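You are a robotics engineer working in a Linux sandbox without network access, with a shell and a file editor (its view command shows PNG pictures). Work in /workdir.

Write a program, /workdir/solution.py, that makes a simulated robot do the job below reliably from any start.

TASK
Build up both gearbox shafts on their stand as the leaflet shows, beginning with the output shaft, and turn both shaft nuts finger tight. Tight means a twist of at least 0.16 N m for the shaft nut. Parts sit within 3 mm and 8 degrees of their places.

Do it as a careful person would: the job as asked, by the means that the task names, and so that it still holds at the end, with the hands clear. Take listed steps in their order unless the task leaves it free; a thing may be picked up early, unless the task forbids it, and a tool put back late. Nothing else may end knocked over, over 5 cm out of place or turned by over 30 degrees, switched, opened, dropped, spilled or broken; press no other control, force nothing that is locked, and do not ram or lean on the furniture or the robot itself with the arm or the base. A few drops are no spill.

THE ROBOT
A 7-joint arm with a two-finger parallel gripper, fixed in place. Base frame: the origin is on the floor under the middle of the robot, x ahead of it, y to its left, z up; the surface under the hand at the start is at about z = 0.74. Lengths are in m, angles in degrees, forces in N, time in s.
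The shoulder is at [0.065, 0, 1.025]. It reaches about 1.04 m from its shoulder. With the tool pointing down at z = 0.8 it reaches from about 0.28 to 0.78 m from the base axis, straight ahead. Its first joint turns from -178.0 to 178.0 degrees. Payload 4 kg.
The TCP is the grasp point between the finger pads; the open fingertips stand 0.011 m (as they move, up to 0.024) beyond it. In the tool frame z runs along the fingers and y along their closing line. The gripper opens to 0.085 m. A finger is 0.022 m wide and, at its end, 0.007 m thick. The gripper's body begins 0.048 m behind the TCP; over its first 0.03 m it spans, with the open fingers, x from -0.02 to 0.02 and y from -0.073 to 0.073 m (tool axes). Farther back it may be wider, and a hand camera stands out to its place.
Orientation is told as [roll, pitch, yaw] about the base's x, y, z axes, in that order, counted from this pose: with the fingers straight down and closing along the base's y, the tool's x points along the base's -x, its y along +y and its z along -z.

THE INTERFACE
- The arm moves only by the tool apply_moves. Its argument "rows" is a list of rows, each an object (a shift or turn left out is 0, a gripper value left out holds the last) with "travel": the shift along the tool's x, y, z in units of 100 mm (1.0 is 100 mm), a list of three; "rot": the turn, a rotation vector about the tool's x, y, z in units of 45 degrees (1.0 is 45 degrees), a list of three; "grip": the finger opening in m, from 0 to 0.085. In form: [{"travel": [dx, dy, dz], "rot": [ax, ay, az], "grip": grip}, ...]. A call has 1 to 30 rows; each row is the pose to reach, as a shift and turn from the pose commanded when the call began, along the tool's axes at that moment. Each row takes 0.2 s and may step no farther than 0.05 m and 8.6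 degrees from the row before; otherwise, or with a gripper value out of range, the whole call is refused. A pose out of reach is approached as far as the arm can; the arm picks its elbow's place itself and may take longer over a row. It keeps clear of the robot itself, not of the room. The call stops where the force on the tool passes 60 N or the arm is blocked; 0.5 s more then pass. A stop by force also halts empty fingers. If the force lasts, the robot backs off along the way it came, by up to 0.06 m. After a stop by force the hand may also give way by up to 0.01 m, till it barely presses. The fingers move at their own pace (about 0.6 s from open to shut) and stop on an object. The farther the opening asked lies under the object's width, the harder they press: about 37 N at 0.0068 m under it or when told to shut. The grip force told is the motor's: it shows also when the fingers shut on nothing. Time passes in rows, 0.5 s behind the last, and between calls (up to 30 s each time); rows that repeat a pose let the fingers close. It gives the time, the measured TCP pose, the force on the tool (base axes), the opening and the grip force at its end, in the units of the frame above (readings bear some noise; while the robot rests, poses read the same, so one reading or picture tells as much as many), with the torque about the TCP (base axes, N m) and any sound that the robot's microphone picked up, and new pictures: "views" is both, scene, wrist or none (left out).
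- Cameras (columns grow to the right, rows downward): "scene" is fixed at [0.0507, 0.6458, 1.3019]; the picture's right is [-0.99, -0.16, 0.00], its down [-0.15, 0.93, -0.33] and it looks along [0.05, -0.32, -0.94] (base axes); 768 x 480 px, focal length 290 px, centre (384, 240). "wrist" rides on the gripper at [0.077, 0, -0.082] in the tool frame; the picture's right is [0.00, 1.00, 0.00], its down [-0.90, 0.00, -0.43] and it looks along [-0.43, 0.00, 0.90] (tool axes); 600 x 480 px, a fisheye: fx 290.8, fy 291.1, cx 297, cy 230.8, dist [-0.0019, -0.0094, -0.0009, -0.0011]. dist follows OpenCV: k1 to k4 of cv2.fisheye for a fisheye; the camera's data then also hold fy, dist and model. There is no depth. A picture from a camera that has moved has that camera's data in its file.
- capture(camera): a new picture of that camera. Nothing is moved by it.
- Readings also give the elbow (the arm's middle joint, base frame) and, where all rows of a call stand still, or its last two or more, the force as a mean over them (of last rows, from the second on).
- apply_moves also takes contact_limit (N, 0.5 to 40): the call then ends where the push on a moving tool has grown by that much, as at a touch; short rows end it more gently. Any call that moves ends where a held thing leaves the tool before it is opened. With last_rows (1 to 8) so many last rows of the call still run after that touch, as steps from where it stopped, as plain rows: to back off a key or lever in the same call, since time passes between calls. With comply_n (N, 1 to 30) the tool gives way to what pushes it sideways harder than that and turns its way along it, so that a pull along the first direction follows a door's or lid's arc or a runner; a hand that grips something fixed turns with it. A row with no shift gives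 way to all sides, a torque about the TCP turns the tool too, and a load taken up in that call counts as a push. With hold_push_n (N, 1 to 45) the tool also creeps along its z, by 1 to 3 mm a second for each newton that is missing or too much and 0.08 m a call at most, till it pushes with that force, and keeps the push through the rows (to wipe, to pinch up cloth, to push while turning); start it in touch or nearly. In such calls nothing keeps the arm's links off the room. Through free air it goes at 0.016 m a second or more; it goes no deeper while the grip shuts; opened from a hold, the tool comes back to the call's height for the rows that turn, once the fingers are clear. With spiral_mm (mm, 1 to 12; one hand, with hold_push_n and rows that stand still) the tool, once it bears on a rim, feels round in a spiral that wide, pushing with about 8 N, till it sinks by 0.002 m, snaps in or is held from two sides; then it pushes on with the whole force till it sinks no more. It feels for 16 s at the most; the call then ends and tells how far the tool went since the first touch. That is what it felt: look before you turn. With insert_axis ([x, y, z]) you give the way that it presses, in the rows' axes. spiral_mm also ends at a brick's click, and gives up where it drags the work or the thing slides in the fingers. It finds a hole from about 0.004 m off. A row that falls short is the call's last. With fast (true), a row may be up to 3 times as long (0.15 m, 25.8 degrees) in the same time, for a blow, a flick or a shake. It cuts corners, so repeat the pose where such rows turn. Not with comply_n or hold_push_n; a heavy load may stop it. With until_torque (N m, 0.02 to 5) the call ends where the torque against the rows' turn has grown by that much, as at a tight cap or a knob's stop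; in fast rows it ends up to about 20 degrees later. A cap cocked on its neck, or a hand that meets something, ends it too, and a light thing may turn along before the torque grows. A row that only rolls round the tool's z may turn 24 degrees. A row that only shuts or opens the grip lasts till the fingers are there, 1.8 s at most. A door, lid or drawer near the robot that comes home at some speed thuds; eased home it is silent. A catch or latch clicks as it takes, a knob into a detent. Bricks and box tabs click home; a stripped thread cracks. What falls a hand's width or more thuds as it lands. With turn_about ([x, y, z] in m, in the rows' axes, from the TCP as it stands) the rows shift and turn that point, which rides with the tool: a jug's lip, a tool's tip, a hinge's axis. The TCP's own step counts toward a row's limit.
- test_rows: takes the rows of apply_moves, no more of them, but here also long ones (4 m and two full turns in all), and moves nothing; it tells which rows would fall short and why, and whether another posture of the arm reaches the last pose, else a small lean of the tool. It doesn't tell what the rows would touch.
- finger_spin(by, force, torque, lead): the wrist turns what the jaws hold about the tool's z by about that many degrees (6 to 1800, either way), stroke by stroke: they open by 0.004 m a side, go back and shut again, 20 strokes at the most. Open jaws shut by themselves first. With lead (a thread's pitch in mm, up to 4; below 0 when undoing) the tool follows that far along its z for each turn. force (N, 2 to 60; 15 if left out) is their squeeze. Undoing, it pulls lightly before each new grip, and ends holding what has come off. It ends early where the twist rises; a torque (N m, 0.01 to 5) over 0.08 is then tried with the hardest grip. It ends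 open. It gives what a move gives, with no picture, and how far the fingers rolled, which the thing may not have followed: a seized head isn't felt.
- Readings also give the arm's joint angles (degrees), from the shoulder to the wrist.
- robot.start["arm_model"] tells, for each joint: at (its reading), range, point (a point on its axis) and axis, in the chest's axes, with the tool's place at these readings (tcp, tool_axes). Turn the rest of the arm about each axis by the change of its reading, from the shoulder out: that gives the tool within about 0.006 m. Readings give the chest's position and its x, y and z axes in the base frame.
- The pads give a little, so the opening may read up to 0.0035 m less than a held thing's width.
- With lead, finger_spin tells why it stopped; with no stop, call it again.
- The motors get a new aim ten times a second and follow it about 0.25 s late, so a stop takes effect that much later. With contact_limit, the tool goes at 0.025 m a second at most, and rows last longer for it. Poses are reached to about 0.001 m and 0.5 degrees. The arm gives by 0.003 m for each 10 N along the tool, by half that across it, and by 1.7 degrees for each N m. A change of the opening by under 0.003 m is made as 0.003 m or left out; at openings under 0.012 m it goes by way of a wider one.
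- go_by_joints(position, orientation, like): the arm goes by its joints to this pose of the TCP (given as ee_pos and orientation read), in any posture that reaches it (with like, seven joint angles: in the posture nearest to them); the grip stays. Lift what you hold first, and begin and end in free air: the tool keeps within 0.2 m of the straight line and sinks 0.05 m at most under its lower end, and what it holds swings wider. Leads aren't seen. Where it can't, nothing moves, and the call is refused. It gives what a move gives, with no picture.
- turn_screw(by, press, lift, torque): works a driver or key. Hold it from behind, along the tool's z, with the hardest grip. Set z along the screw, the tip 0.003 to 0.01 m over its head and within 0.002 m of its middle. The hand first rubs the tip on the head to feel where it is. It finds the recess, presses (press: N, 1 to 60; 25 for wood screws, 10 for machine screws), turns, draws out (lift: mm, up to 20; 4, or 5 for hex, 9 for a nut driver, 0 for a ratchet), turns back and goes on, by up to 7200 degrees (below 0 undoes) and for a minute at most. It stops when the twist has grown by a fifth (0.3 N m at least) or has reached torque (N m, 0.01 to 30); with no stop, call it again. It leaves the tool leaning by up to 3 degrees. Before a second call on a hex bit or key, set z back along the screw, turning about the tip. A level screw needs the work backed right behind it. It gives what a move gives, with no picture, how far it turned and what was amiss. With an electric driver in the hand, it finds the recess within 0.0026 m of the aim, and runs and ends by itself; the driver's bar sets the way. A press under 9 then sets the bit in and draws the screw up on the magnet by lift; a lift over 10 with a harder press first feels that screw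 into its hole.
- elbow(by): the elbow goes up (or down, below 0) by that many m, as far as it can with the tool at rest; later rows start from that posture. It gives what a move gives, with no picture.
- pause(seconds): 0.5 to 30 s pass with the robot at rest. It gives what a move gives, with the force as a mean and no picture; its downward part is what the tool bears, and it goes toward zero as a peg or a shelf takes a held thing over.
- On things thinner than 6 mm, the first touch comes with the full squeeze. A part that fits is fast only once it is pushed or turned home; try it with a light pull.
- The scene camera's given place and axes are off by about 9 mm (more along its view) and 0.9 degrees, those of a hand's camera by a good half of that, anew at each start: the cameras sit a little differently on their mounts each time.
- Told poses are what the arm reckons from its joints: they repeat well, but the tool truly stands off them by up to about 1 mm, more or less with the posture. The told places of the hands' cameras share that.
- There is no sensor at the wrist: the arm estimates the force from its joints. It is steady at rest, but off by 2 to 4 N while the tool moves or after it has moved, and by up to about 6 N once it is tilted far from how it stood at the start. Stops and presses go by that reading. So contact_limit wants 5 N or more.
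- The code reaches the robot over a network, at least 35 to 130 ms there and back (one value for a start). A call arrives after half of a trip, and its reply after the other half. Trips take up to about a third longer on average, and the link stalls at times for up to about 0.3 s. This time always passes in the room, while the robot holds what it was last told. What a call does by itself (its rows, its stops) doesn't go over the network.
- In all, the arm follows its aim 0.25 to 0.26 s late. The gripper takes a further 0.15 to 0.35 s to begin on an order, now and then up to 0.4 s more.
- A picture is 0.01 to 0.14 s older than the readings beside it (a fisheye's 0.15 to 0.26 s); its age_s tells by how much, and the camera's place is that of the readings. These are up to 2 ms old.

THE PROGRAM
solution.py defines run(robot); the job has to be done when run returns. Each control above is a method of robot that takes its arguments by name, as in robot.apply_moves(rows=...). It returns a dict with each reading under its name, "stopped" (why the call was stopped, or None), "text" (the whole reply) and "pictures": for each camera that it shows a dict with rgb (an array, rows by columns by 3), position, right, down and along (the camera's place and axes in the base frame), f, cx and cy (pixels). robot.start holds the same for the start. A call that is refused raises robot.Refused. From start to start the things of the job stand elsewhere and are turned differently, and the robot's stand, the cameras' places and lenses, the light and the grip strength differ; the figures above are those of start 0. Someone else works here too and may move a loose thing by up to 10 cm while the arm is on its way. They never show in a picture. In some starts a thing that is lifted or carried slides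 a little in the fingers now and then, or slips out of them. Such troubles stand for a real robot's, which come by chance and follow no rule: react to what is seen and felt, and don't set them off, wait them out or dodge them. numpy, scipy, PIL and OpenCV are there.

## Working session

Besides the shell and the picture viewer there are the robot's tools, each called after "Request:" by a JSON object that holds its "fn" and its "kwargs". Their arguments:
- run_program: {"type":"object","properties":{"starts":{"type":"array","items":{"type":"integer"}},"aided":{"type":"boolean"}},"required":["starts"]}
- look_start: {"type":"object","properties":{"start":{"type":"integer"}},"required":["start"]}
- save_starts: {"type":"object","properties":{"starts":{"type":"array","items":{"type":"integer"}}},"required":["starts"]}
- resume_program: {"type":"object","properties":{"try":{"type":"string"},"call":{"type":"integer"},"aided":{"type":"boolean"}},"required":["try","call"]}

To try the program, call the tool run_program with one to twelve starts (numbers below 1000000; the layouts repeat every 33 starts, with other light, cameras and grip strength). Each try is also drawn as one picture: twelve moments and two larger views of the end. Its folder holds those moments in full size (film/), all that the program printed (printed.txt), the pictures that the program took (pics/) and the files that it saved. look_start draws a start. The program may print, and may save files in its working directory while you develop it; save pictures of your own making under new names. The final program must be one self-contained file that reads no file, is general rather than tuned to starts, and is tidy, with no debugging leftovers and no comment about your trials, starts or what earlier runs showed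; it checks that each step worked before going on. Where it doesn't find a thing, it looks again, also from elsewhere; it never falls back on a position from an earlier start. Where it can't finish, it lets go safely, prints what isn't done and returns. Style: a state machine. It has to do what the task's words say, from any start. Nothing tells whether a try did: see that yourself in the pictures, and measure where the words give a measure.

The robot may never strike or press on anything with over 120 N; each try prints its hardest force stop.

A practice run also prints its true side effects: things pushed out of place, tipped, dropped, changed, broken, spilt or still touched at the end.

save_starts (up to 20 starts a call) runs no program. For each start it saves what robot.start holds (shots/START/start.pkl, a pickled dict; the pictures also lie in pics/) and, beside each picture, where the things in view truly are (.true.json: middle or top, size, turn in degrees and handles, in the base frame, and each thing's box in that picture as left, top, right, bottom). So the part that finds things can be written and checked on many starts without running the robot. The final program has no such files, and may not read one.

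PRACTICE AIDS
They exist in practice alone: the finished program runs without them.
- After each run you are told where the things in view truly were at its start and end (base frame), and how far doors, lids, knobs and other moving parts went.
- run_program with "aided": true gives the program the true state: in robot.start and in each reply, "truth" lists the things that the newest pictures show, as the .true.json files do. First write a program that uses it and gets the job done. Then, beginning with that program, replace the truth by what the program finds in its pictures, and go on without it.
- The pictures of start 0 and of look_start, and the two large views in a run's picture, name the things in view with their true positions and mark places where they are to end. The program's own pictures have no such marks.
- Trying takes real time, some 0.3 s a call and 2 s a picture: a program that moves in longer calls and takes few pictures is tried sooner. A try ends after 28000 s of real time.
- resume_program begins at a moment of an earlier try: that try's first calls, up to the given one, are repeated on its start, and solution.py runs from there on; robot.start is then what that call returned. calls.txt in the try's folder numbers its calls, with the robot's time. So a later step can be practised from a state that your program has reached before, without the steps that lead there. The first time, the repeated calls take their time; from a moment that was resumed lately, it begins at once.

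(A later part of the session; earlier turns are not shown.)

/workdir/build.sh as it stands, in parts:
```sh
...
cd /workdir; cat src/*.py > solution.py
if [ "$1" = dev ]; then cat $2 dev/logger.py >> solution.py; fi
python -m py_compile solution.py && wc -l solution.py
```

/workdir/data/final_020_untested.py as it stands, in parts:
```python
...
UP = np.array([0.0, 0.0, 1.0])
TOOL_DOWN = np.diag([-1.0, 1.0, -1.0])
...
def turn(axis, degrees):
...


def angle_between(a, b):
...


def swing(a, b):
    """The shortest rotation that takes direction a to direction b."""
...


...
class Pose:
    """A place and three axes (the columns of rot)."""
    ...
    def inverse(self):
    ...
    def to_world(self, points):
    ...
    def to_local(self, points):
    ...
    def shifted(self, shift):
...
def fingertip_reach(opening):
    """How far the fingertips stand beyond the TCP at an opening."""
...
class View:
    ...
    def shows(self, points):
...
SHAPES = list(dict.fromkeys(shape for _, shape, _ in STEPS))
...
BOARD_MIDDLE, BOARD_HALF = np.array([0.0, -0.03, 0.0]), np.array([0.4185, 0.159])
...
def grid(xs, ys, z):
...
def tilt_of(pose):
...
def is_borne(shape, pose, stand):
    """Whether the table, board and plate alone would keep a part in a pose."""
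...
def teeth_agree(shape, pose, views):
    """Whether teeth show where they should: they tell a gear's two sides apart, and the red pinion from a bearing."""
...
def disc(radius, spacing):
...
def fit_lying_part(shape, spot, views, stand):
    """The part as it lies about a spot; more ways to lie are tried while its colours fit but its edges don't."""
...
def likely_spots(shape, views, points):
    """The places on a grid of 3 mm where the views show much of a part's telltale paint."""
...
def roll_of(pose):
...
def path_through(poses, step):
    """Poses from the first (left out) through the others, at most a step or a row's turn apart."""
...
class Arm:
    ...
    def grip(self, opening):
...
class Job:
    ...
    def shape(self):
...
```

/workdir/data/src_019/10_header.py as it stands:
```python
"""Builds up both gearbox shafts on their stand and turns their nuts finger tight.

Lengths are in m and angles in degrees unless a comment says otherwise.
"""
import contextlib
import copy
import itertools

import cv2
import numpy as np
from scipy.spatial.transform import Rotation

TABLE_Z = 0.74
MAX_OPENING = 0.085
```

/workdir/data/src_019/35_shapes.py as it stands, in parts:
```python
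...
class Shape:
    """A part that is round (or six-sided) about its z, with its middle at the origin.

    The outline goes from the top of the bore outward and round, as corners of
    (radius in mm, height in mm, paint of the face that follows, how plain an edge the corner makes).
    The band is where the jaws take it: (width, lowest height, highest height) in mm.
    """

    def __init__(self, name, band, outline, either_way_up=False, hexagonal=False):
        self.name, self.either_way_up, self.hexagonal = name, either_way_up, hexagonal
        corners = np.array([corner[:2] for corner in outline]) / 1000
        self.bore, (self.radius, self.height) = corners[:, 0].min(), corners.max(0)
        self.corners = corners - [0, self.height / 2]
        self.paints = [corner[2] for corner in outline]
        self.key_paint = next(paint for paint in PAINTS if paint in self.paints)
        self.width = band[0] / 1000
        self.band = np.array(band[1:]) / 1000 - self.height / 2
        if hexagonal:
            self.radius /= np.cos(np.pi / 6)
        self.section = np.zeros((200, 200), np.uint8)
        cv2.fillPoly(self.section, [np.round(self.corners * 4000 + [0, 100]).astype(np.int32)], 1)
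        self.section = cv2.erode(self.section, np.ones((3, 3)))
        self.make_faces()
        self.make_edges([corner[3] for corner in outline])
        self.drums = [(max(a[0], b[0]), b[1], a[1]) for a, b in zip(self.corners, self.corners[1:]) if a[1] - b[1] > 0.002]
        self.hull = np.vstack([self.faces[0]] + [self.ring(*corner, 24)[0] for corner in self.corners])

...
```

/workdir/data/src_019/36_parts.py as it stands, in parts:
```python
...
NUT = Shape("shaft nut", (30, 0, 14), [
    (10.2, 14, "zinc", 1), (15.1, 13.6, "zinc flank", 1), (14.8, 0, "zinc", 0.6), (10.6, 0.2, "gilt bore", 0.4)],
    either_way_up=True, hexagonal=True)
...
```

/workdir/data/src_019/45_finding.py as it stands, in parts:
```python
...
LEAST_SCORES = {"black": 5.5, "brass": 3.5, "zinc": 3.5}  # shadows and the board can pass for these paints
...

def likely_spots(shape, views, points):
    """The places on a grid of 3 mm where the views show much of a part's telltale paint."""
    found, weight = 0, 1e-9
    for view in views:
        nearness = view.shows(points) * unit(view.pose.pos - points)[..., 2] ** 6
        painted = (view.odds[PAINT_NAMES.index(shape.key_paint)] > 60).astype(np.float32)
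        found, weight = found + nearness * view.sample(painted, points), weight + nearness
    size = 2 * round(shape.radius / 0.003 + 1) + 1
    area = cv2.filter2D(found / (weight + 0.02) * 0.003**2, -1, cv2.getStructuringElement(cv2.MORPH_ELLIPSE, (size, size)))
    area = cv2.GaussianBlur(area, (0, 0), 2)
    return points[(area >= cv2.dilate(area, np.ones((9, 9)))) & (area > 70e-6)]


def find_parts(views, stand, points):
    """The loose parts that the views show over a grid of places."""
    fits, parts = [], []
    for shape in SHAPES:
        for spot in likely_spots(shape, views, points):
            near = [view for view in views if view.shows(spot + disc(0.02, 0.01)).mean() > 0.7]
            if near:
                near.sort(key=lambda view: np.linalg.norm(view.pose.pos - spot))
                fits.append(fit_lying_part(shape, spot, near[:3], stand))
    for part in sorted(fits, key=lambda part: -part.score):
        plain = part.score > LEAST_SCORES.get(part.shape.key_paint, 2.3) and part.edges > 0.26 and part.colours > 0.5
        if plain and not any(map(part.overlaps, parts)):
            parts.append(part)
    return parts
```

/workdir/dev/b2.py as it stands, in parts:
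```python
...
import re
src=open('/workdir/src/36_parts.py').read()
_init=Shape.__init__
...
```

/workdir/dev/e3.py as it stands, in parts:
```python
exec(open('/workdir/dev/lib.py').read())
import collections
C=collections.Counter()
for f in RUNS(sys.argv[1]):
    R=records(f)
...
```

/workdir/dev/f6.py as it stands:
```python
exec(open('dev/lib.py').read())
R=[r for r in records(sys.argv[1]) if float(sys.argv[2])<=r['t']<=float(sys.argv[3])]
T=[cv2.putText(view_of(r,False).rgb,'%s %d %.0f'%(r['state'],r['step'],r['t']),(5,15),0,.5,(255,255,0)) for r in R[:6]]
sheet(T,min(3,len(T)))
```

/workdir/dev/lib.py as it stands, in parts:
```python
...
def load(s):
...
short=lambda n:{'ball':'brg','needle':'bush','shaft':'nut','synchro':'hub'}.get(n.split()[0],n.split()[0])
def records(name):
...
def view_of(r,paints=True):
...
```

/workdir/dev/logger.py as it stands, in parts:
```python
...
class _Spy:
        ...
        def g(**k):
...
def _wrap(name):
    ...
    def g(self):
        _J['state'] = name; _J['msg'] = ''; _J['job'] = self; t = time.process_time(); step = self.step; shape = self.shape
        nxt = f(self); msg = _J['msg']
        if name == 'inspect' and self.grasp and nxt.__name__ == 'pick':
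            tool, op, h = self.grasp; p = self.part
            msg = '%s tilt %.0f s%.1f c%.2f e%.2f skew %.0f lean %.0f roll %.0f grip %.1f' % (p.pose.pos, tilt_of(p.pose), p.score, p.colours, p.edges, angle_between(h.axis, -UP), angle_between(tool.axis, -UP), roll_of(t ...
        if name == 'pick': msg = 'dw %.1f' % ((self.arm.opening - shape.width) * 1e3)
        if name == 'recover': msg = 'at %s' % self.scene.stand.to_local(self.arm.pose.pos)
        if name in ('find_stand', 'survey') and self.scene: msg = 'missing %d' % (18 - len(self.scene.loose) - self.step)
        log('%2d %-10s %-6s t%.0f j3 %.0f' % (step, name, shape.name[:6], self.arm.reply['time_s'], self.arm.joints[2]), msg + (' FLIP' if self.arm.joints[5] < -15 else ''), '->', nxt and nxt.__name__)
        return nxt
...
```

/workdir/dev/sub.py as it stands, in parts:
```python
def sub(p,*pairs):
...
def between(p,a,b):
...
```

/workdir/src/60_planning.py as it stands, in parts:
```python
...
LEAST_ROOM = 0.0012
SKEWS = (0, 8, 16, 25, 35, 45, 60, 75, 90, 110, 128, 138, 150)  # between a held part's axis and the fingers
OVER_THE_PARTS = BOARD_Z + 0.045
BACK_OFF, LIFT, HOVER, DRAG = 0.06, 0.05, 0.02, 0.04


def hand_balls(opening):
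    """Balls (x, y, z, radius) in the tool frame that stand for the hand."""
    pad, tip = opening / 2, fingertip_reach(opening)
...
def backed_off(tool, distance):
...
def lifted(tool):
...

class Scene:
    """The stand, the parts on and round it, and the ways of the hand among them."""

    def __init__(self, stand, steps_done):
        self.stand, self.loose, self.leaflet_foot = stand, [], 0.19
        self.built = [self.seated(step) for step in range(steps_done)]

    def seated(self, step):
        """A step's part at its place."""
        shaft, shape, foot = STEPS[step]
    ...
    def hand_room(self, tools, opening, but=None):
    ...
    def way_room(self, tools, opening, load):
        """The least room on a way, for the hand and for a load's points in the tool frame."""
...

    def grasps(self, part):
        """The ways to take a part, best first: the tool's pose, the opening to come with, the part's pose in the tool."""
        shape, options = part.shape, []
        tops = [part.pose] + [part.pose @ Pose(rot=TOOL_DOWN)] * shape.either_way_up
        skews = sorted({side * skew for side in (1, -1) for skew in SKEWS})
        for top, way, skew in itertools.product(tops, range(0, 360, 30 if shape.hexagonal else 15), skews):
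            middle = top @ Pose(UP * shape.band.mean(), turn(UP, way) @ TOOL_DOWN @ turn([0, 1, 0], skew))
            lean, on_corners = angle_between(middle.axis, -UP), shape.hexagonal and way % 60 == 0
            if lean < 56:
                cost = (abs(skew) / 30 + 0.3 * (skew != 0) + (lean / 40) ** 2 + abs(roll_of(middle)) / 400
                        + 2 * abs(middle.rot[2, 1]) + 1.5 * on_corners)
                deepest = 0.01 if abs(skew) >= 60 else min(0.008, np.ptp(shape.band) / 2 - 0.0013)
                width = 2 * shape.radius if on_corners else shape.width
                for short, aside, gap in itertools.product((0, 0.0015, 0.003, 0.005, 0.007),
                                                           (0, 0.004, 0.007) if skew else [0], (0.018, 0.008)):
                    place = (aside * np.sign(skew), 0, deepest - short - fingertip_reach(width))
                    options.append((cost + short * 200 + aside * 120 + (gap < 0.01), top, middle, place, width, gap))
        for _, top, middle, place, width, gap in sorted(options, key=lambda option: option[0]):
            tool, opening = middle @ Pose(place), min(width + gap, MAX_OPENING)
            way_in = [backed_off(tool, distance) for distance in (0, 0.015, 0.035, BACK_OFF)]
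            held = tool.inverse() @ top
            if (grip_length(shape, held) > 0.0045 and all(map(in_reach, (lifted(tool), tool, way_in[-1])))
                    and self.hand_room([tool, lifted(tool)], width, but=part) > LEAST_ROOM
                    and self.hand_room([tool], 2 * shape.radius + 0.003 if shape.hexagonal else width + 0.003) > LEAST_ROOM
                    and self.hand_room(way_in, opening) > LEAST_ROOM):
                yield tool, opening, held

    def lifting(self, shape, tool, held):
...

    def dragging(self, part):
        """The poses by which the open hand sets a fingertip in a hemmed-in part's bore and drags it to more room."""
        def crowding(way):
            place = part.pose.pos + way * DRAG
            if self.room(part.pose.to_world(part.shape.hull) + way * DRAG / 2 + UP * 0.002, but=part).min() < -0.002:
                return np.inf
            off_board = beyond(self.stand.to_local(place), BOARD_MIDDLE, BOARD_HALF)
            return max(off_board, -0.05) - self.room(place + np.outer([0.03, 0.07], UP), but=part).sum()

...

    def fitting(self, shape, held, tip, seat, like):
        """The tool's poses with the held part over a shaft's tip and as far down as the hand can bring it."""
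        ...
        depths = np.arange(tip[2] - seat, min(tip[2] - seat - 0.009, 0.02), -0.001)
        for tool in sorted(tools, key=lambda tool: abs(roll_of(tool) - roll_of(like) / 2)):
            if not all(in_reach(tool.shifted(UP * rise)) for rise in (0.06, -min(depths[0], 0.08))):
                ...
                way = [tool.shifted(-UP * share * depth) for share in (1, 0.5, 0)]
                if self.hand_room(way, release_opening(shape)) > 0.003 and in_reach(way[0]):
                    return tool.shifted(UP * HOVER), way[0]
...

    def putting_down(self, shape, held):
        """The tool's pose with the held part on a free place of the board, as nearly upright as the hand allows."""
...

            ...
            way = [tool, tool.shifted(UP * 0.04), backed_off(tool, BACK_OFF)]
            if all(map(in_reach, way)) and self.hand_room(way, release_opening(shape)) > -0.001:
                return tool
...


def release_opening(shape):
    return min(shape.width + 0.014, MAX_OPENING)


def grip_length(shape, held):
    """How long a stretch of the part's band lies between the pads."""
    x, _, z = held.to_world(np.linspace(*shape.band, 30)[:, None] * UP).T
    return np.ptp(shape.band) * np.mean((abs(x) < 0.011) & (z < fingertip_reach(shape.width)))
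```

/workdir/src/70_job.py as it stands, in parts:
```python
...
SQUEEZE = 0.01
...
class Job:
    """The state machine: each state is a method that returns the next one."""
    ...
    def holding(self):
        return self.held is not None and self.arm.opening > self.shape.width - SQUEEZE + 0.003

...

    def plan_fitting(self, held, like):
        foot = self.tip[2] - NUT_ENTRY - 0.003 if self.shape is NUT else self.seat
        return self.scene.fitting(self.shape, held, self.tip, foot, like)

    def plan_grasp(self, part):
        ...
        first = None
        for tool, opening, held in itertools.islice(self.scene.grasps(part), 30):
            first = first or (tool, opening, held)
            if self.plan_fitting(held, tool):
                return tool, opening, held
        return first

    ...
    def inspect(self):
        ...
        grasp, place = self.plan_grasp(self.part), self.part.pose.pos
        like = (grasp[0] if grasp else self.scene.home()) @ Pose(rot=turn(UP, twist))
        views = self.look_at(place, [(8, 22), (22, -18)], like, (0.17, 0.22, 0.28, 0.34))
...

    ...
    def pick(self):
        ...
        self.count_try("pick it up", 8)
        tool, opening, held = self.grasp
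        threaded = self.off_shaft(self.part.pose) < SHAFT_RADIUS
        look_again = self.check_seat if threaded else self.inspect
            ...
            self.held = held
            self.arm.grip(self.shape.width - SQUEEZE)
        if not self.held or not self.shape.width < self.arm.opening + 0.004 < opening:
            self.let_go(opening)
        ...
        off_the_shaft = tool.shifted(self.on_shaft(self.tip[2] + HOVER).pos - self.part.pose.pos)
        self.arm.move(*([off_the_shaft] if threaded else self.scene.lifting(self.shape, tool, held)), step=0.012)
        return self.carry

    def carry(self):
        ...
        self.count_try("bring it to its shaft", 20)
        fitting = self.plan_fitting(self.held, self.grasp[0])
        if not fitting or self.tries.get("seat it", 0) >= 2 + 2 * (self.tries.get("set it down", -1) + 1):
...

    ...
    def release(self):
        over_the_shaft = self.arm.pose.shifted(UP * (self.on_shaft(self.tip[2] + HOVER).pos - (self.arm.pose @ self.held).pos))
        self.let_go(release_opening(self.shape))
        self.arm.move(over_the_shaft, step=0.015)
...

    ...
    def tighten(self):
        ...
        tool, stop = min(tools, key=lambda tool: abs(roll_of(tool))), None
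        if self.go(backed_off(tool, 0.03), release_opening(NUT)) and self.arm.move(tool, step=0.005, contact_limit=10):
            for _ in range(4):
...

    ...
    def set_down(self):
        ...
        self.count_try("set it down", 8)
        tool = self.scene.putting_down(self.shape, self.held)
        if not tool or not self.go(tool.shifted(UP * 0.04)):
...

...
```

```bash
cd /workdir && sed -n 143,175p data/runs/020_start40.log | cut -c1-190; python dev/f6.py 020_start40 1245 1269
```

```text
 9 tighten    shaft  t1203 j3 16  off [-0.1  0.   0.4] tilt 0 c2.43 e0.52 -> next_step
10 inspect    ball b t1210 j3 2 [0.4995 0.1514 0.7591] tilt 0 s34.7 c2.67 e0.60 skew 0 lean 0 roll -3 grip 12.0 -> pick
10 pick       ball b t1221 j3 3 dw -0.9 -> carry
10 carry      ball b t1227 j3 -4  -> carry
10 carry      ball b t1227 j3 -4  -> recover
10 recover    ball b t1231 j3 -4 at [0.0687 0.0015 0.1927] -> check_seat
10 check_seat ball b t1244 j3 -22  UNSEEN true [ 20.7 -37.2  -7.5] 18 UNSEEN true [ 20.7 -37.2  -7.5] 18 UNSEEN true [ 20.7 -37.2  -7.5] 18 -> survey
10 survey     ball b t1268 j3 -24 missing 1 -> choose
10 inspect    ball b t1283 j3 -4 [0.5356 0.0433 0.759 ] tilt 0 s31.8 c2.41 e0.61 skew 0 lean 0 roll -5 grip 12.0 -> pick
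10 pick       ball b t1292 j3 -4 dw -1.2 -> carry
10 carry      ball b t1296 j3 -15  -> aim
10 aim        ball b t1297 j3 -15 moved 0.8 0 fit [-0.4  0.6 -0.4] c2.37 e0.53 true [ 0.5 -0.  -0.7] tilt 0 -> thread
10 thread     ball b t1302 j3 -14  -> release
10 release    ball b t1305 j3 -15  -> check_seat
10 check_seat ball b t1312 j3 2  off [-0.  -0.2 13.4] tilt 1 c2.20 e0.55 true [ 0.7 -0.2 13.5] 3 off [ 0.1 -0.5 13.8] tilt 4 c2.19 e0.54 true [ 0.7 -0.2 13.5] 3 -> pick
10 pick       ball b t1329 j3 -50 dw -1.6 -> carry
10 carry      ball b t1330 j3 -42  -> aim
10 aim        ball b t1331 j3 -42 moved 0.4 0 fit [-0.3  0.1 -0.1] c1.79 e0.50 true [-0.  -0.   0.5] tilt 2 -> thread
10 thread     ball b t1338 j3 -35  -> release
10 release    ball b t1342 j3 -42  -> check_seat
10 check_seat ball b t1350 j3 4  off [ 0.2  0.  13.6] tilt 1 c2.04 e0.53 true [ 0.7 -0.2 13.5] 3 off [ 0.4 -0.2 14.1] tilt 4 c2.18 e0.56 true [ 0.7 -0.2 13.5] 3 -> pick
10 pick       ball b t1364 j3 -40 dw -0.9 -> carry
10 carry      ball b t1364 j3 -40  -> set_down
   * set_down apply_moves contact_limit t 1371.9 z 0.7751 F [0.0, -2.1, 2.6] w 0.0511 stopped in row 9: changed by was asked; the commanded pose n {'stopped in row 9': "the force on the tool
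10 set_down   ball b t1375 j3 -45  -> find_stand
   * find_stand go_by_joints  t 1383.9 z 1.0795 F [0.5, 0.7, -0.3] w 0.0851   
10 find_stand ball b t1419 j3 -20 missing 1 -> choose
10 inspect    ball b t1436 j3 -9 [0.172  0.51   0.7596] tilt 0 s35.9 c2.80 e0.60 skew 0 lean 0 roll -1 grip 13.5 -> pick
10 pick       ball b t1446 j3 -26 dw 0.2 -> carry
10 carry      ball b t1450 j3 -20  -> aim
10 aim        ball b t1452 j3 -21 moved 1.0 0 fit [-0.5  0.4  0.8] c2.35 e0.57 true [-0.4 -0.3  2. ] tilt 0 -> thread
10 thread     ball b t1457 j3 -19  -> release
10 release    ball b t1460 j3 -20  -> check_seat
```

View /workdir/pics/m.png

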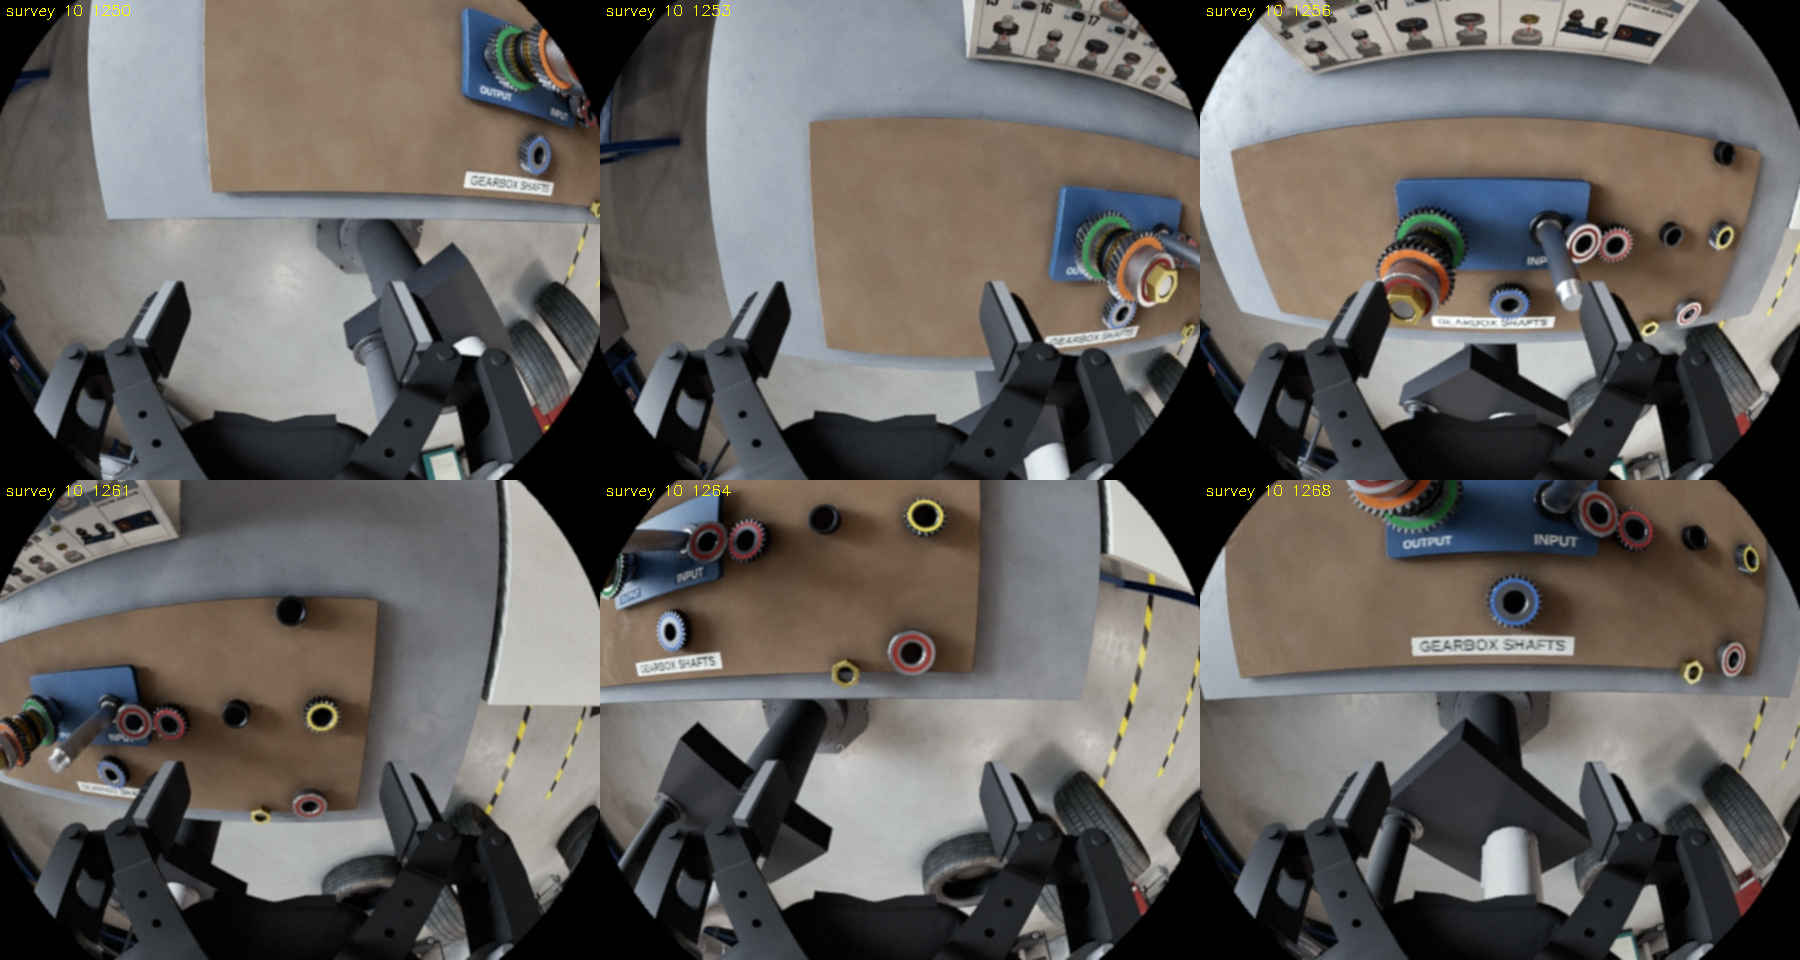

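```bash
cd /workdir && cat > dev/g1.py <<'E'
exec(open('dev/lib.py').read())
# g1.py run t0 t1 name : the finder's fits for one shape
R=[r for r in records(sys.argv[1]) if float(sys.argv[2])<=r['t']<=float(sys.argv[3])]; shape=[s for s in SHAPES if sys.argv[4] in s.name][0]
V=[view_of(r) for r in R]; st=R[0]['stand']
print({tuple(st.to_local(t['centre']).round(3))+(t['tilt'],) for r in R for t in r['truth'] or [] if t['name']==shape.name})
pts=st.to_world(grid(np.arange(-.6,.6,.003),np.arange(-.3,.3,.003),.013))
_f=fit_part
def fit_part(sh,pose,*a,**k):
    p=_f(sh,pose,*a,**k); print('    ',st.to_local(pose.pos),round(tilt_of(pose)),'->',st.to_local(p.pose.pos),round(tilt_of(p.pose)),'e%.2f c%.2f s%.1f'%(p.edges,p.colours,p.score),is_borne(sh,p.pose,st),teeth_agree(sh,p.pose,a[1])); return p
for spot in likely_spots(shape,V,pts):
    near=sorted([v for v in V if v.shows(spot+disc(.02,.01)).mean()>.7],key=lambda v:np.linalg.norm(v.pose.pos-spot))
    print('spot',st.to_local(spot),len(near))
    if near: fit_lying_part(shape,spot,near[:3],st)
E
python dev/g1.py 020_start40 1245 1269 bearing | sed 's/np.float64//g'
```

```text
{((-0.067), (0.0), (0.029), 0), ((0.109), (-0.013), (0.022), 18), ((0.344), (-0.162), (0.007), 0), ((-0.068), (-0.0), (0.141), 0)}
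spot [ 0.345 -0.165  0.013] 3
     [ 0.3443 -0.1629  0.0075] 0 -> [ 0.3441 -0.163   0.0075] 0 e0.49 c2.50 s25.8 True True
     [ 0.345  -0.1664 -0.0045] 0 -> [ 0.3451 -0.1662 -0.0044] 0 e0.29 c1.58 s9.7 False True
     [ 0.3436 -0.1664  0.0047] 22 -> [ 0.3442 -0.1631  0.0073] 0 e0.49 c2.50 s26.0 True True
     [ 0.3464 -0.1664  0.0047] 22 -> [ 0.3443 -0.1629  0.0074] 1 e0.49 c2.51 s26.0 True True
     [ 0.3471 -0.1643  0.0047] 22 -> [ 0.3443 -0.1629  0.0074] 2 e0.49 c2.52 s26.0 True True
     [ 0.3429 -0.1657  0.0047] 22 -> [ 0.3442 -0.1631  0.0073] 0 e0.49 c2.51 s25.9 True True
     [ 0.3416 -0.1586  0.014 ] 90 -> [ 0.3436 -0.1597  0.014 ] 90 e0.19 c2.04 s5.7 False False
spot [ 0.153 -0.021  0.013] 4
     [ 0.1586 -0.0225  0.0075] 0 -> [ 0.1586 -0.0214  0.0076] 0 e0.38 c1.68 s13.9 True False
     [ 0.1579 -0.0218  0.0167] 22 -> [ 0.1583 -0.0214  0.0107] 2 e0.46 c1.92 s19.1 True False
     [ 0.1572 -0.0211  0.0167] 22 -> [ 0.1583 -0.0213  0.0107] 2 e0.47 c1.90 s19.3 True False
     [ 0.1579 -0.0218  0.0167] 22 -> [ 0.1583 -0.0213  0.0106] 2 e0.47 c1.86 s18.9 True False
     [ 0.1565 -0.0218  0.0167] 22 -> [ 0.1582 -0.0214  0.0107] 2 e0.46 c1.89 s18.8 True False
     [ 0.1572 -0.0211  0.0167] 22 -> [ 0.1582 -0.0214  0.0107] 2 e0.46 c1.90 s18.9 True False
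     [ 0.1579 -0.0218  0.0167] 22 -> [ 0.1583 -0.0214  0.0106] 2 e0.47 c1.88 s19.0 True False
     [ 0.1586 -0.0239  0.0167] 22 -> [ 0.1583 -0.0214  0.0106] 2 e0.47 c1.89 s19.1 True False
     [ 0.1572 -0.0225  0.0167] 22 -> [ 0.1583 -0.0214  0.0107] 1 e0.46 c1.90 s18.8 True False
     [ 0.1593 -0.0233  0.0229] 42 -> [ 0.1593 -0.0232  0.0232] 52 e0.26 c0.84 s3.2 False False
     [ 0.1445 -0.0222  0.026 ] 90 -> [ 0.1451 -0.025   0.026 ] 90 e0.17 c2.11 s5.4 True False
     [ 0.1466 -0.023   0.026 ] 90 -> [ 0.15   -0.0243  0.026 ] 90 e0.19 c2.19 s6.5 True False
     [ 0.1446 -0.0166  0.026 ] 90 -> [ 0.1448 -0.0162  0.026 ] 90 e0.17 c2.17 s5.4 True False
```

```bash
cd /workdir && cp -r src data/src_020 && cat dev/e7.py dev/sub.py && python - <<'E'
exec(open('dev/sub.py').read())
sub('src/45_finding.py',
('''def likely_spots(shape, views, points):
    """The places on a grid of 3 mm where the views show much of a part's telltale paint."""''','''def likely_spots(shape, views, points, known):
    """The places on a grid of 3 mm where the views show much of a part's telltale paint, outside the known parts."""'''),
('''    size = 2 * round(shape.radius / 0.003 + 1) + 1
''','''    for part in known:
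        found[np.linalg.norm((points - part.pose.pos)[..., :2], axis=-1) < part.shape.radius + 0.003] = 0
    size = 2 * round(shape.radius / 0.003 + 1) + 1
'''),
('''    """The loose parts that the views show over a grid of places."""
    fits, parts = [], []
    for shape in SHAPES:
        for spot in likely_spots(shape, views, points):
            near = [view for view in views if view.shows(spot + disc(0.02, 0.01)).mean() > 0.7]
            if near:
                near.sort(key=lambda view: np.linalg.norm(view.pose.pos - spot))
                fits.append(fit_lying_part(shape, spot, near[:3], stand))
    for part in sorted(fits, key=lambda part: -part.score):
        plain = part.score > LEAST_SCORES.get(part.shape.key_paint, 2.3) and part.edges > 0.26 and part.colours > 0.5
        if plain and not any(map(part.overlaps, parts)):
            parts.append(part)
    return parts
''','''    """The loose parts that the views show over a grid of places; a second round finds those close beside others."""
    fits, tried = [], {shape: [] for shape in SHAPES}
    for _ in range(2):
        known = plain_parts(fits)
        for shape in SHAPES:
            for spot in likely_spots(shape, views, points, known):
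                near = [view for view in views if view.shows(spot + disc(0.02, 0.01)).mean() > 0.7]
                if near and all(np.linalg.norm(spot - other) > 0.015 for other in tried[shape]):
                    near.sort(key=lambda view: np.linalg.norm(view.pose.pos - spot))
                    fits.append(fit_lying_part(shape, spot, near[:3], stand))
                    tried[shape].append(spot)
    return plain_parts(fits)
'''),
('''def find_parts(views, stand, points):''','''def plain_parts(fits):
    """The fits that are good enough, and the best at their places."""
    parts = []
    for part in sorted(fits, key=lambda part: -part.score):
        plain = part.score > LEAST_SCORES.get(part.shape.key_paint, 2.3) and part.edges > 0.26 and part.colours > 0.5
        if plain and not any(map(part.overlaps, parts)):
            parts.append(part)
    return parts


def find_parts(views, stand, points):'''))
sub('dev/g1.py',("_f=fit_part\n","K=[p for p in find_parts(V,st,pts)]; print([(short(p.shape.name),st.to_local(p.pose.pos).round(3),round(tilt_of(p.pose)),round(p.score,1)) for p in K])\n_f=fit_part\n"),("likely_spots(shape,V,pts)","likely_spots(shape,V,pts,[p for p in K if p.shape is not shape])"))
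E
time python dev/g1.py 020_start40 1245 1269 bearing | sed 's/np.float64//g'
```

```text
# whole-survey benchmark: false finds and misses against the truth
exec(open('/workdir/dev/lib.py').read())
from multiprocessing import Pool
cv2.setNumThreads(1)
def one(f):
    R=records(f); groups=[]; out=[]; n=0; t0=time.process_time()
    for r in R:
        if r['state'] in('survey','find_stand'):
            key=(r['state'],r['step'],str(r['loose']))
            if groups and groups[-1][0]==key and (len(groups[-1][1])<6 or r['state']!='survey'): groups[-1][1].append(r)
            else: groups.append((key,[r]))
    steps=set()
    for key,G in groups:
        if len(G)<6 or key[:2] in steps or key[0]=='survey' and key[1]%int(os.environ.get('EVERY',1)): continue
        if not any(r['truth'] for r in G): continue
        steps.add(key[:2]); G=G[-8:]; n+=1
        T=list({(t['name'],tuple(t['centre'])):t for r in G for t in r['truth'] if t['name'] in SH and .74<t['centre'][2]<.8 and min(np.hypot(*(r['stand'].to_local(t['centre'])-p)[:2]) for p in SHAFT_TIPS.values())>.02}.values())
        st=G[0]['stand']; sc=Scene(st,key[1]); P=find_parts([view_of(r) for r in G],st,st.to_world(grid(np.arange(-.55,.55,.003),np.arange(-.26,.26,.003),.013))); sc.note_loose(P)
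        same=lambda p,t:p.shape.name==t['name'] and np.linalg.norm(p.pose.pos-t['centre'])<.006
        for t in T:
            if not any(same(p,t) for p in sc.loose): out.append('%s %d MISS %s %s tilt %d'%(R[0]['run'],key[1],short(t['name']),st.to_local(t['centre']).round(3),t['tilt']))
        for p in P:
            if not any(same(p,t) for t in T) and (p.shape is not NUT or p not in sc.loose): out.append('%s %d %s %s %s tilt %.0f s%.1f e%.2f c%.2f'%(R[0]['run'],key[1],'FALSE' if p in sc.loose else 'extra',short(p.shape.name),st.to_local(p.pose.pos).round(3),tilt_of(p.pose),p.score,p.edges,p.colours))
    return out,n,time.process_time()-t0
with Pool(2) as p: O=p.map(one,sum((RUNS(a) for a in sys.argv[1:]),[]),1)
L=sum((o[0] for o in O),[]); print('\n'.join(L[:int(os.environ.get('N',40))])); print(len(L),'lines',sum(o[1] for o in O),'surveys',sum(o[2] for o in O)/sum(o[1] for o in O),'s each')
def sub(p,*pairs):
    p='/workdir/'+p; s=open(p).read()
    for a,b in pairs:
        assert s.count(a)==1,(p,a,s.count(a)); s=s.replace(a,b)
    open(p,'w').write(s)
def between(p,a,b):
    s=open('/workdir/'+p).read(); i=s.index(a); return s[i:s.index(b,i)]
{((-0.067), (0.0), (0.029), 0), ((0.109), (-0.013), (0.022), 18), ((0.344), (-0.162), (0.007), 0), ((-0.068), (-0.0), (0.141), 0)}
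[('brg', array([ 0.344, -0.163,  0.007]), 0, (26.0)), ('blue', array([ 0.024, -0.116,  0.009]), 0, (23.8)), ('red', array([ 0.158, -0.021,  0.009]), 0, (21.4)), ('brg', array([ 0.108, -0.013,  0.022]), 18, (19.7)), ('spacer', array([ 0.25 , -0.01 ,  0.008]), 0, (12.5)), ('yellow', array([ 0.356, -0.011,  0.009]), 0, (12.0)), ('spacer', array([0.32 , 0.115, 0.008]), 0, (11.5)), ('nut', array([ 0.268, -0.188,  0.007]), 0, (11.0))]
spot [ 0.345 -0.165  0.013] 3
     [ 0.3443 -0.1629  0.0075] 0 -> [ 0.3441 -0.163   0.0075] 0 e0.49 c2.50 s25.8 True True
     [ 0.345  -0.1664 -0.0045] 0 -> [ 0.3451 -0.1662 -0.0044] 0 e0.29 c1.58 s9.7 False True
     [ 0.3436 -0.1664  0.0047] 22 -> [ 0.3442 -0.1631  0.0073] 0 e0.49 c2.50 s26.0 True True
     [ 0.3464 -0.1664  0.0047] 22 -> [ 0.3443 -0.1629  0.0074] 1 e0.49 c2.51 s26.0 True True
     [ 0.3471 -0.1643  0.0047] 22 -> [ 0.3443 -0.1629  0.0074] 2 e0.49 c2.52 s26.0 True True
     [ 0.3429 -0.1657  0.0047] 22 -> [ 0.3442 -0.1631  0.0073] 0 e0.49 c2.51 s25.9 True True
     [ 0.3416 -0.1586  0.014 ] 90 -> [ 0.3436 -0.1597  0.014 ] 90 e0.19 c2.04 s5.7 False False
spot [ 0.111 -0.012  0.013] 4
     [ 0.1103 -0.0127  0.019 ] 0 -> [ 0.1091 -0.0127  0.019 ] 0 e0.40 c1.79 s11.7 True True
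     [ 0.1146 -0.01    0.0075] 0 -> [ 0.1141 -0.0095  0.0075] 0 e0.23 c0.64 s2.8 False True
     [ 0.1096 -0.0106  0.0167] 22 -> [ 0.1084 -0.0128  0.0218] 18 e0.53 c2.39 s19.3 True True
     [ 0.1117 -0.0127  0.0167] 22 -> [ 0.1086 -0.0127  0.0191] 8 e0.43 c1.98 s13.7 True True
     [ 0.1096 -0.0091  0.0167] 22 -> [ 0.1084 -0.0127  0.0218] 18 e0.52 c2.43 s19.5 True True
     [ 0.1096 -0.0134  0.0167] 22 -> [ 0.1084 -0.0128  0.0218] 18 e0.53 c2.40 s19.7 True True
     [ 0.1322 -0.0153  0.026 ] 90 -> [ 0.1302 -0.0155  0.026 ] 90 e0.13 c2.36 s3.9 True False
real	0m10.308s
user	0m10.093s
sys	0m0.110s
```

```bash
cd /workdir && (SRC=data/src_020 EVERY=2 timeout 280 python dev/e7.py '020*' | cut -c1-120 | tail -22; echo ======; EVERY=2 timeout 290 python dev/e7.py '020*' | cut -c1-120 | tail -22)
```

```text
020_40 10 MISS brg [ 0.109 -0.013  0.022] tilt 18
020_40 10 MISS brg [ 0.109 -0.013  0.022] tilt 18
020_42 0 MISS green [-0.192  0.102  0.018] tilt 0
020_42 0 FALSE green [-0.191  0.103  0.008] tilt 179 s32.8 e0.41 c2.10
4 lines 38 surveys 10.85518379855263 s each
======
020_42 0 MISS green [-0.192  0.102  0.018] tilt 0
020_42 0 FALSE green [-0.191  0.103  0.008] tilt 179 s32.8 e0.41 c2.10
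2 lines 38 surveys 12.91855182331579 s each
```

```bash
cd /workdir && grep -h " pick " data/runs/019*.log data/runs/018*.log | grep "dw" | awk '{n=$3; for(i=1;i<=NF;i++) if($i=="dw") {v=$(i+1); if (v>-4 && v<3){s[n]+=v; c[n]++; if(!(n in mx)||v>mx[n])mx[n]=v; if(!(n in mn)||v<mn[n])mn[n]=v}}} END{for(n in s) print n, s[n]/c[n], mn[n], mx[n], c[n]}'; python - <<'E'
import json
for t in json.load(open('/workdir/shots/0/pics/000_scene.true.json'))['things']: print(t['name'],t['size'],end='; ')
E
grep -n -E "^ ?2 |drag" data/runs/020_start42.log | head -12 | cut -c1-140; awk '$0 ~ /3[01][0-9]\.[0-9]/' runs/020_start42/calls.txt | head; head -3 runs/020_start42/calls.txt; grep -l "toppled" data/runs/*.log | head; ls dev/*res* 2>/dev/null
```

```text
orange -0.104167 -1.4 1.1 24
synchr -0.770833 -2.0 0.1 24
spacer -0.341667 -1.2 0.6 48
shaft -0.00444444 -0.1 0.1 45
ball -0.663918 -2.1 0.1 97
red -0.608 -1.7 0.1 25
yellow -0.6375 -1.5 -0.1 24
needle -0.469388 -1.1 0.3 49
blue -0.745833 -1.9 -0.1 24
baulk -0.662 -1.7 0.2 50
green -0.645833 -1.9 -0.1 24
ball bearing [0.052, 0.052, 0.015]; needle bush [0.032, 0.032, 0.036]; green ringed gear [0.084, 0.084, 0.036]; baulk ring [0.057, 0.057, 0.009]; synchro hub [0.06, 0.06, 0.024]; baulk ring [0.057, 0.057, 0.009]; needle bush [0.032, 0.032, 0.036]; orange ringed gear [0.074, 0.074, 0.036]; ball bearing [0.052, 0.052, 0.015]; ball bearing [0.052, 0.052, 0.015]; yellow ringed pinion [0.045, 0.045, 0.018]; spacer sleeve [0.034, 0.034, 0.016]; red ringed pinion [0.052, 0.052, 0.018]; spacer sleeve [0.034, 0.034, 0.016]; blue ringed pinion [0.059, 0.059, 0.018]; ball bearing [0.052, 0.052, 0.015]; 29: 2 inspect    green  t254 j3 -21 [0.3793 0.6289 0.7697] tilt 0 s60.4 c2.24 e0.53 skew 0 lean 0 roll 3 grip 8.7 -> pick
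30: 2 pick       green  t264 j3 -21 dw -1.1 -> carry
31: 2 carry      green  t268 j3 -21  -> carry
32: 2 carry      green  t268 j3 -21  -> recover
33: 2 recover    green  t272 j3 -21 at [-0.0686 -0.001   0.223 ] -> check_seat
34: 2 check_seat green  t286 j3 -38  UNSEEN true [-42.4  91.1 -36.8] 180 UNSEEN true [-42.4  91.1 -36.8] 180 UNSEEN true [-42.4  91.1 -36.8]
35: 2 survey     green  t310 j3 -31 missing 0 -> choose
36: 2 inspect    green  t332 j3 -27  -> drag
37: 2 drag       green  t348 j3 -30  -> inspect
38: 2 inspect    green  t358 j3 -21  -> inspect
39: 2 inspect    green  t370 j3 -40  -> drag
40: 2 drag       green  t383 j3 -34  -> inspect
166 301.5 s apply_moves
167 302.6 s pause
168 302.7 s capture
169 305.1 s apply_moves
170 306.2 s pause
171 306.3 s capture
172 308.8 s apply_moves
173 309.9 s pause
174 310.0 s capture
1 1.3 s apply_moves
2 1.4 s capture
3 2.5 s pause
data/runs/015_start26.log
data/runs/015_start27.log
data/runs/015_start28.log
data/runs/015_start29.log
data/runs/016_start30.log
data/runs/016_start31.log
data/runs/016_start32.log
data/runs/016_start33.log
data/runs/016_start34.log
data/runs/016_start35.log
```

```bash
cd /workdir && python - <<'E'
exec(open('dev/sub.py').read())
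import re
sub('src/10_header.py',("import contextlib\n","import collections\nimport contextlib\n"))
sub('src/35_shapes.py',
("    The band is where the jaws take it: (width, lowest height, highest height) in mm.","    The bands are where the jaws can take it, the best first: (width, lowest height, highest height) in mm."),
("def __init__(self, name, band, outline","def __init__(self, name, bands, outline"),
("""        self.width = band[0] / 1000
        self.band = np.array(band[1:]) / 1000 - self.height / 2
""","""        self.bands = [(band[0], band[1:] - self.height / 2) for band in np.array(bands) / 1000]
        self.width = self.bands[0][0]
"""))
s=open('src/36_parts.py').read()
s=re.sub(r'(Shape\(f?"[^"]+", )(\([^)]*\)), \[',r'\1[\2], [',s).replace('[(51, 21, 31)]','[(51, 21, 31), (83.5, 6, 20)]')
open('src/36_parts.py','w').write(s)
sub('src/60_planning.py',
("""BACK_OFF, LIFT, HOVER, DRAG = 0.06, 0.05, 0.02, 0.04
""","""BACK_OFF, LIFT, HOVER, DRAG = 0.06, 0.05, 0.02, 0.04

# The tool's pose, the opening to come with, the part's pose in the tool frame, and its width between the pads.
Grasp = collections.namedtuple("Grasp", "tool opening held width")
"""),
(between('src/60_planning.py','    def grasps(self, part):','    def dragging('),'''    def grasps(self, part):
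        """The ways to take a part, best first."""
        for width, band in part.shape.bands:
            for top, tool, span, opening in grasp_options(part, width, band):
                way_in = [backed_off(tool, distance) for distance in (0, 0.015, 0.035, BACK_OFF)]
                held, widest = tool.inverse() @ top, 2 * part.shape.radius if part.shape.hexagonal else width
                if (grip_length(held, width, band) > 0.0045 and all(map(in_reach, (lifted(tool), tool, way_in[-1])))
                        and self.hand_room([tool, lifted(tool)], span, but=part) > LEAST_ROOM
                        and self.hand_room([tool], widest + 0.003) > LEAST_ROOM
                        and self.hand_room(way_in, opening) > LEAST_ROOM):
                    yield Grasp(tool, opening, held, width)

    def lifting(self, shape, grasp):
        """Poses by which a part is taken up, and where there is room, brought level and in from the board's edge."""
        tool, _, held, width = grasp
        free, inner = tool.shifted(UP * 0.018), BOARD_HALF - 0.06
        local = (self.stand.to_local(tool.pos) - BOARD_MIDDLE)[:2]
        inward = self.stand.rot[:, :2] @ (np.clip(local, -inner, inner) - local)
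        level = swing((tool @ held).axis, UP) if tilt_of(tool @ held) < 50 else np.eye(3)
        for share, rot in itertools.product((1, 0.5, 0), (level, np.eye(3))):
            raised = Pose(tool.pos + UP * LIFT + inward * share, rot @ tool.rot)
            way = [free] + path_through([free, raised], 0.01)
            if all(map(in_reach, way)) and self.way_room(way, width, held.to_world(shape.hull)) > 0.003:
                return [free, raised]
        return [lifted(tool)]

'''),
("def fitting(self, shape, held, tip, seat, like):","def fitting(self, shape, held, tip, seat, grasp):"),
("roll_of(like) / 2)):","roll_of(grasp.tool) / 2)):"),
("self.hand_room(way, release_opening(shape)) > 0.003","self.hand_room(way, release_opening(grasp.width)) > 0.003"),
("def putting_down(self, shape, held):","def putting_down(self, shape, held, width):"),
("self.hand_room(way, release_opening(shape)) > -0.001","self.hand_room(way, release_opening(width)) > -0.001"),
('''

def release_opening(shape):
    return min(shape.width + 0.014, MAX_OPENING)


def grip_length(shape, held):
    """How long a stretch of the part's band lies between the pads."""
    x, _, z = held.to_world(np.linspace(*shape.band, 30)[:, None] * UP).T
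    return np.ptp(shape.band) * np.mean((abs(x) < 0.011) & (z < fingertip_reach(shape.width)))
''',''),
('''class Scene:
''','''def release_opening(width):
    return min(width + 0.014, MAX_OPENING)


def grip_length(held, width, band):
    """How long a stretch of a held part's band lies between the pads."""
    x, _, z = held.to_world(np.linspace(*band, 30)[:, None] * UP).T
    return np.ptp(band) * np.mean((abs(x) < 0.011) & (z < fingertip_reach(width)))


def grasp_options(part, width, band):
    """The ways round a band, best first: the part's pose with its top chosen, the tool's, the span and the opening."""
    shape, options = part.shape, []
    tops = [part.pose] + [part.pose @ Pose(rot=TOOL_DOWN)] * shape.either_way_up
    skews = sorted({side * skew for side in (1, -1) for skew in SKEWS})
    for top, way, skew in itertools.product(tops, range(0, 360, 30 if shape.hexagonal else 15), skews):
        middle = top @ Pose(UP * band.mean(), turn(UP, way) @ TOOL_DOWN @ turn([0, 1, 0], skew))
        lean, on_corners = angle_between(middle.axis, -UP), shape.hexagonal and way % 60 == 0
        if lean < 56:
            cost = (abs(skew) / 30 + 0.3 * (skew != 0) + (lean / 40) ** 2 + abs(roll_of(middle)) / 400
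                    + 2 * abs(middle.rot[2, 1]) + 1.5 * on_corners)
            deepest = 0.01 if abs(skew) >= 60 else min(0.008, np.ptp(band) / 2 - 0.0013)
            span = 2 * shape.radius if on_corners else width
            for short, aside, gap in itertools.product((0, 0.0015, 0.003, 0.005, 0.007),
                                                       (0, 0.004, 0.007) if skew else [0], (0.018, 0.008)):
                place = (aside * np.sign(skew), 0, deepest - short - fingertip_reach(span))
                options.append((cost + short * 200 + aside * 120 + (gap < 0.01), top, middle, place, span, gap))
    for _, top, middle, place, span, gap in sorted(options, key=lambda option: option[0]):
        yield top, middle @ Pose(place), span, min(span + gap, MAX_OPENING)


class Scene:
'''))
s=open('src/70_job.py').read()
s=s.replace("self.plan_fitting(self.held, self.grasp[0])","self.plan_fitting(self.held, self.grasp)").replace("release_opening(self.shape)","release_opening(self.grasp.width)").replace("release_opening(NUT)","release_opening(NUT.width)")
open('src/70_job.py','w').write(s)
sub('src/70_job.py',
("self.arm.opening > self.shape.width - SQUEEZE + 0.003","self.arm.opening > self.grasp.width - SQUEEZE + 0.003"),
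("def plan_fitting(self, held, like):","def plan_fitting(self, held, grasp):"),
("self.tip, foot, like)","self.tip, foot, grasp)"),
("""        for tool, opening, held in itertools.islice(self.scene.grasps(part), 30):
            first = first or (tool, opening, held)
            if self.plan_fitting(held, tool):
                return tool, opening, held
""","""        for grasp in itertools.islice(self.scene.grasps(part), 30):
            first = first or grasp
            if self.plan_fitting(grasp.held, grasp):
                return grasp
"""),
("(grasp[0] if grasp","(grasp.tool if grasp"),
("        tool, opening, held = self.grasp\n","        tool, opening, held, width = self.grasp\n"),
("self.arm.grip(self.shape.width - SQUEEZE)","self.arm.grip(width - SQUEEZE)"),
("not self.shape.width < self.arm.opening + 0.004 < opening:","not width - 0.004 < self.arm.opening < max(opening - 0.004, width + 0.002):"),
("self.scene.lifting(self.shape, tool, held)","self.scene.lifting(self.shape, self.grasp)"))
sub('dev/logger.py',("tool, op, h = self.grasp;","tool, op, h, w = self.grasp;"),("grip_length(shape, h) * 1e3)","grip_length(h, w, dict(shape.bands)[w]) * 1e3)"))
E
cat > dev/step2.py <<'E'


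# ======== practice only: begins at a later step
_init = Job.__init__
def _later(self, robot):
    _init(self, robot); self.step = 2
Job.__init__ = _later
Job.next_step = lambda self: None
E
grep -n "grasp\[" src/*.py; grep -n "shape.width" src/*.py; ./build.sh dev dev/step2.py; grep -n "39[78]\.[0-9] s" runs/020_start43/calls.txt; cat dev/a8.py
```

```text
1575 solution.py
217:217 397.5 s pause
218:218 397.5 s capture
# planning benchmark over the recorded layouts
exec(open('/workdir/dev/lib.py').read())
from multiprocessing import Pool
cv2.setNumThreads(1)
if not os.path.exists('/workdir/data/layouts.pkl') or 'new' in sys.argv:
    F={}
    for f in RUNS('0[1-9]*'):
        r=next(r for r in records(f) if r['state']=='inspect')
        if len(r['loose'])==18: F[int(r['run'].split('_')[1])%33]=(r['stand'].pos,r['stand'].rot,[x[:3] for x in r['loose']])
    pickle.dump(F,open('/workdir/data/layouts.pkl','wb')); print(sorted(F))
F=pickle.load(open('/workdir/data/layouts.pkl','rb'))
def one(s):
    p,R,L=F[s]; st=Pose(p,R); sc=Scene(st,0); sc.note_loose([Part(SH[n],Pose(p,R)) for n,p,R in L]); out=[]
    job=Job.__new__(Job); job.scene=sc; cur=sc.home()
    for job.step in range(18):
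        sh=job.shape; job.choose(); part=job.part; t=time.process_time(); g=job.plan_grasp(part)
        tag='%2d %2d %-6s %s r%.2f tilt %2.0f'%(s,job.step,short(sh.name),st.to_local(part.pose.pos)[:2].round(2),np.hypot(*(part.pose.pos-SHOULDER)[:2]),tilt_of(part.pose))
        fit=g and job.plan_fitting(g[2],g[0])
        if not fit: out.append((tag+' NO PLAN %s'%bool(g),0,0,0,0,0,0)); sc.forget(part)
        else:
            tool,op,held=g; va=sc.vantages(part.pose.pos,[(8,22),(22,-18)],tool,(.17,.22,.28,.34)); pre=backed_off(tool,BACK_OFF)
            r=[bool(va) and sc.route(cur,va[0],.085),bool(va) and sc.route(va[0],va[1],.085),bool(va) and sc.route(va[1],pre,op),[tool]]
            sc.forget(part); r.append(sc.lifting(sh,tool,held) if hasattr(sc,'lifting') else [lifted(tool)]); up=r[-1][-1]
            r.append(sc.route(up,fit[0],sh.width,held.to_world(sh.hull[::5]))); r.append([fit[1],fit[0]])
            v2=sc.vantages(job.on_shaft(job.seat).pos,[(36,0)],fit[0],.15+.04*np.arange(4)); r.append(bool(v2) and sc.route(fit[0],v2[0],.085))
            path=path_through([cur]+sum((x or [] for x in r),[]),.02); J=np.array([posture(q)[1] for q in path])
            tag+=' skew %2.0f lean %2.0f roll %4.0f>%4.0f grip %4.1f'%(angle_between(held.axis,-UP),angle_between(tool.axis,-UP),roll_of(tool),roll_of(fit[0]),grip_length(sh,held)*1e3)+('' if all(r) else ' NOROUTE %s'%[bool(x) for x in r])
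            out.append((tag,J[:,5].min(),abs(J[:,4]).max(),beyond(st.to_local((up@held).pos),BOARD_MIDDLE,BOARD_HALF),tilt_of(up@held),time.process_time()-t,angle_between(held.axis,-UP)))
            cur=v2[0] if v2 else fit[0]
        sc.built.append(sc.seated(job.step))
    return out
O=sum(Pool(2).map(one,sorted(F)),[]); n=0
for o in O:
    if (o[1]<25 or 'NO' in o[0] or o[3]>0) and (n:=n+1)<=int(os.environ.get('N',30)): print('%s bend %.0f twist %.0f edge %.3f tilt %.0f %.1fs'%o[:6])
A=np.array([o[1:] for o in O]); print(len(A),'bend<25',(A[:,0]<25).sum(),'<15',(A[:,0]<15).sum(),'twist>100',(A[:,1]>100).sum(),'edge>-.02',(A[:,2]>-.02).sum(),'tilted',((A[:,3]>5)&(A[:,3]<50)).sum(),'time',A[:,4].mean(),A[:,4].max(),'skews',np.unique(A[:,5].round(),return_counts=True))
```

```bash
cd /workdir && python - <<'E'
exec(open('dev/sub.py').read())
sub('src/70_job.py',("putting_down(self.shape, self.held)","putting_down(self.shape, self.held, self.grasp.width)"))
sub('dev/a8.py',("plan_fitting(g[2],g[0])","plan_fitting(g[2],g)"),("tool,op,held=g;","tool,op,held,w=g;"),("sc.lifting(sh,tool,held)","sc.lifting(sh,g)"),("grip_length(sh,held)","grip_length(held,w,dict(sh.bands)[w])"))
s=open('dev/topple.py').read().replace("release_opening(shape)","release_opening(self.grasp.width)"); open('dev/topple.py','w').write(s)
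E
./build.sh dev dev/step2.py; python -m pyflakes solution.py 2>&1 | head
```

```text
1575 solution.py
python3.13: No module named pyflakes
```

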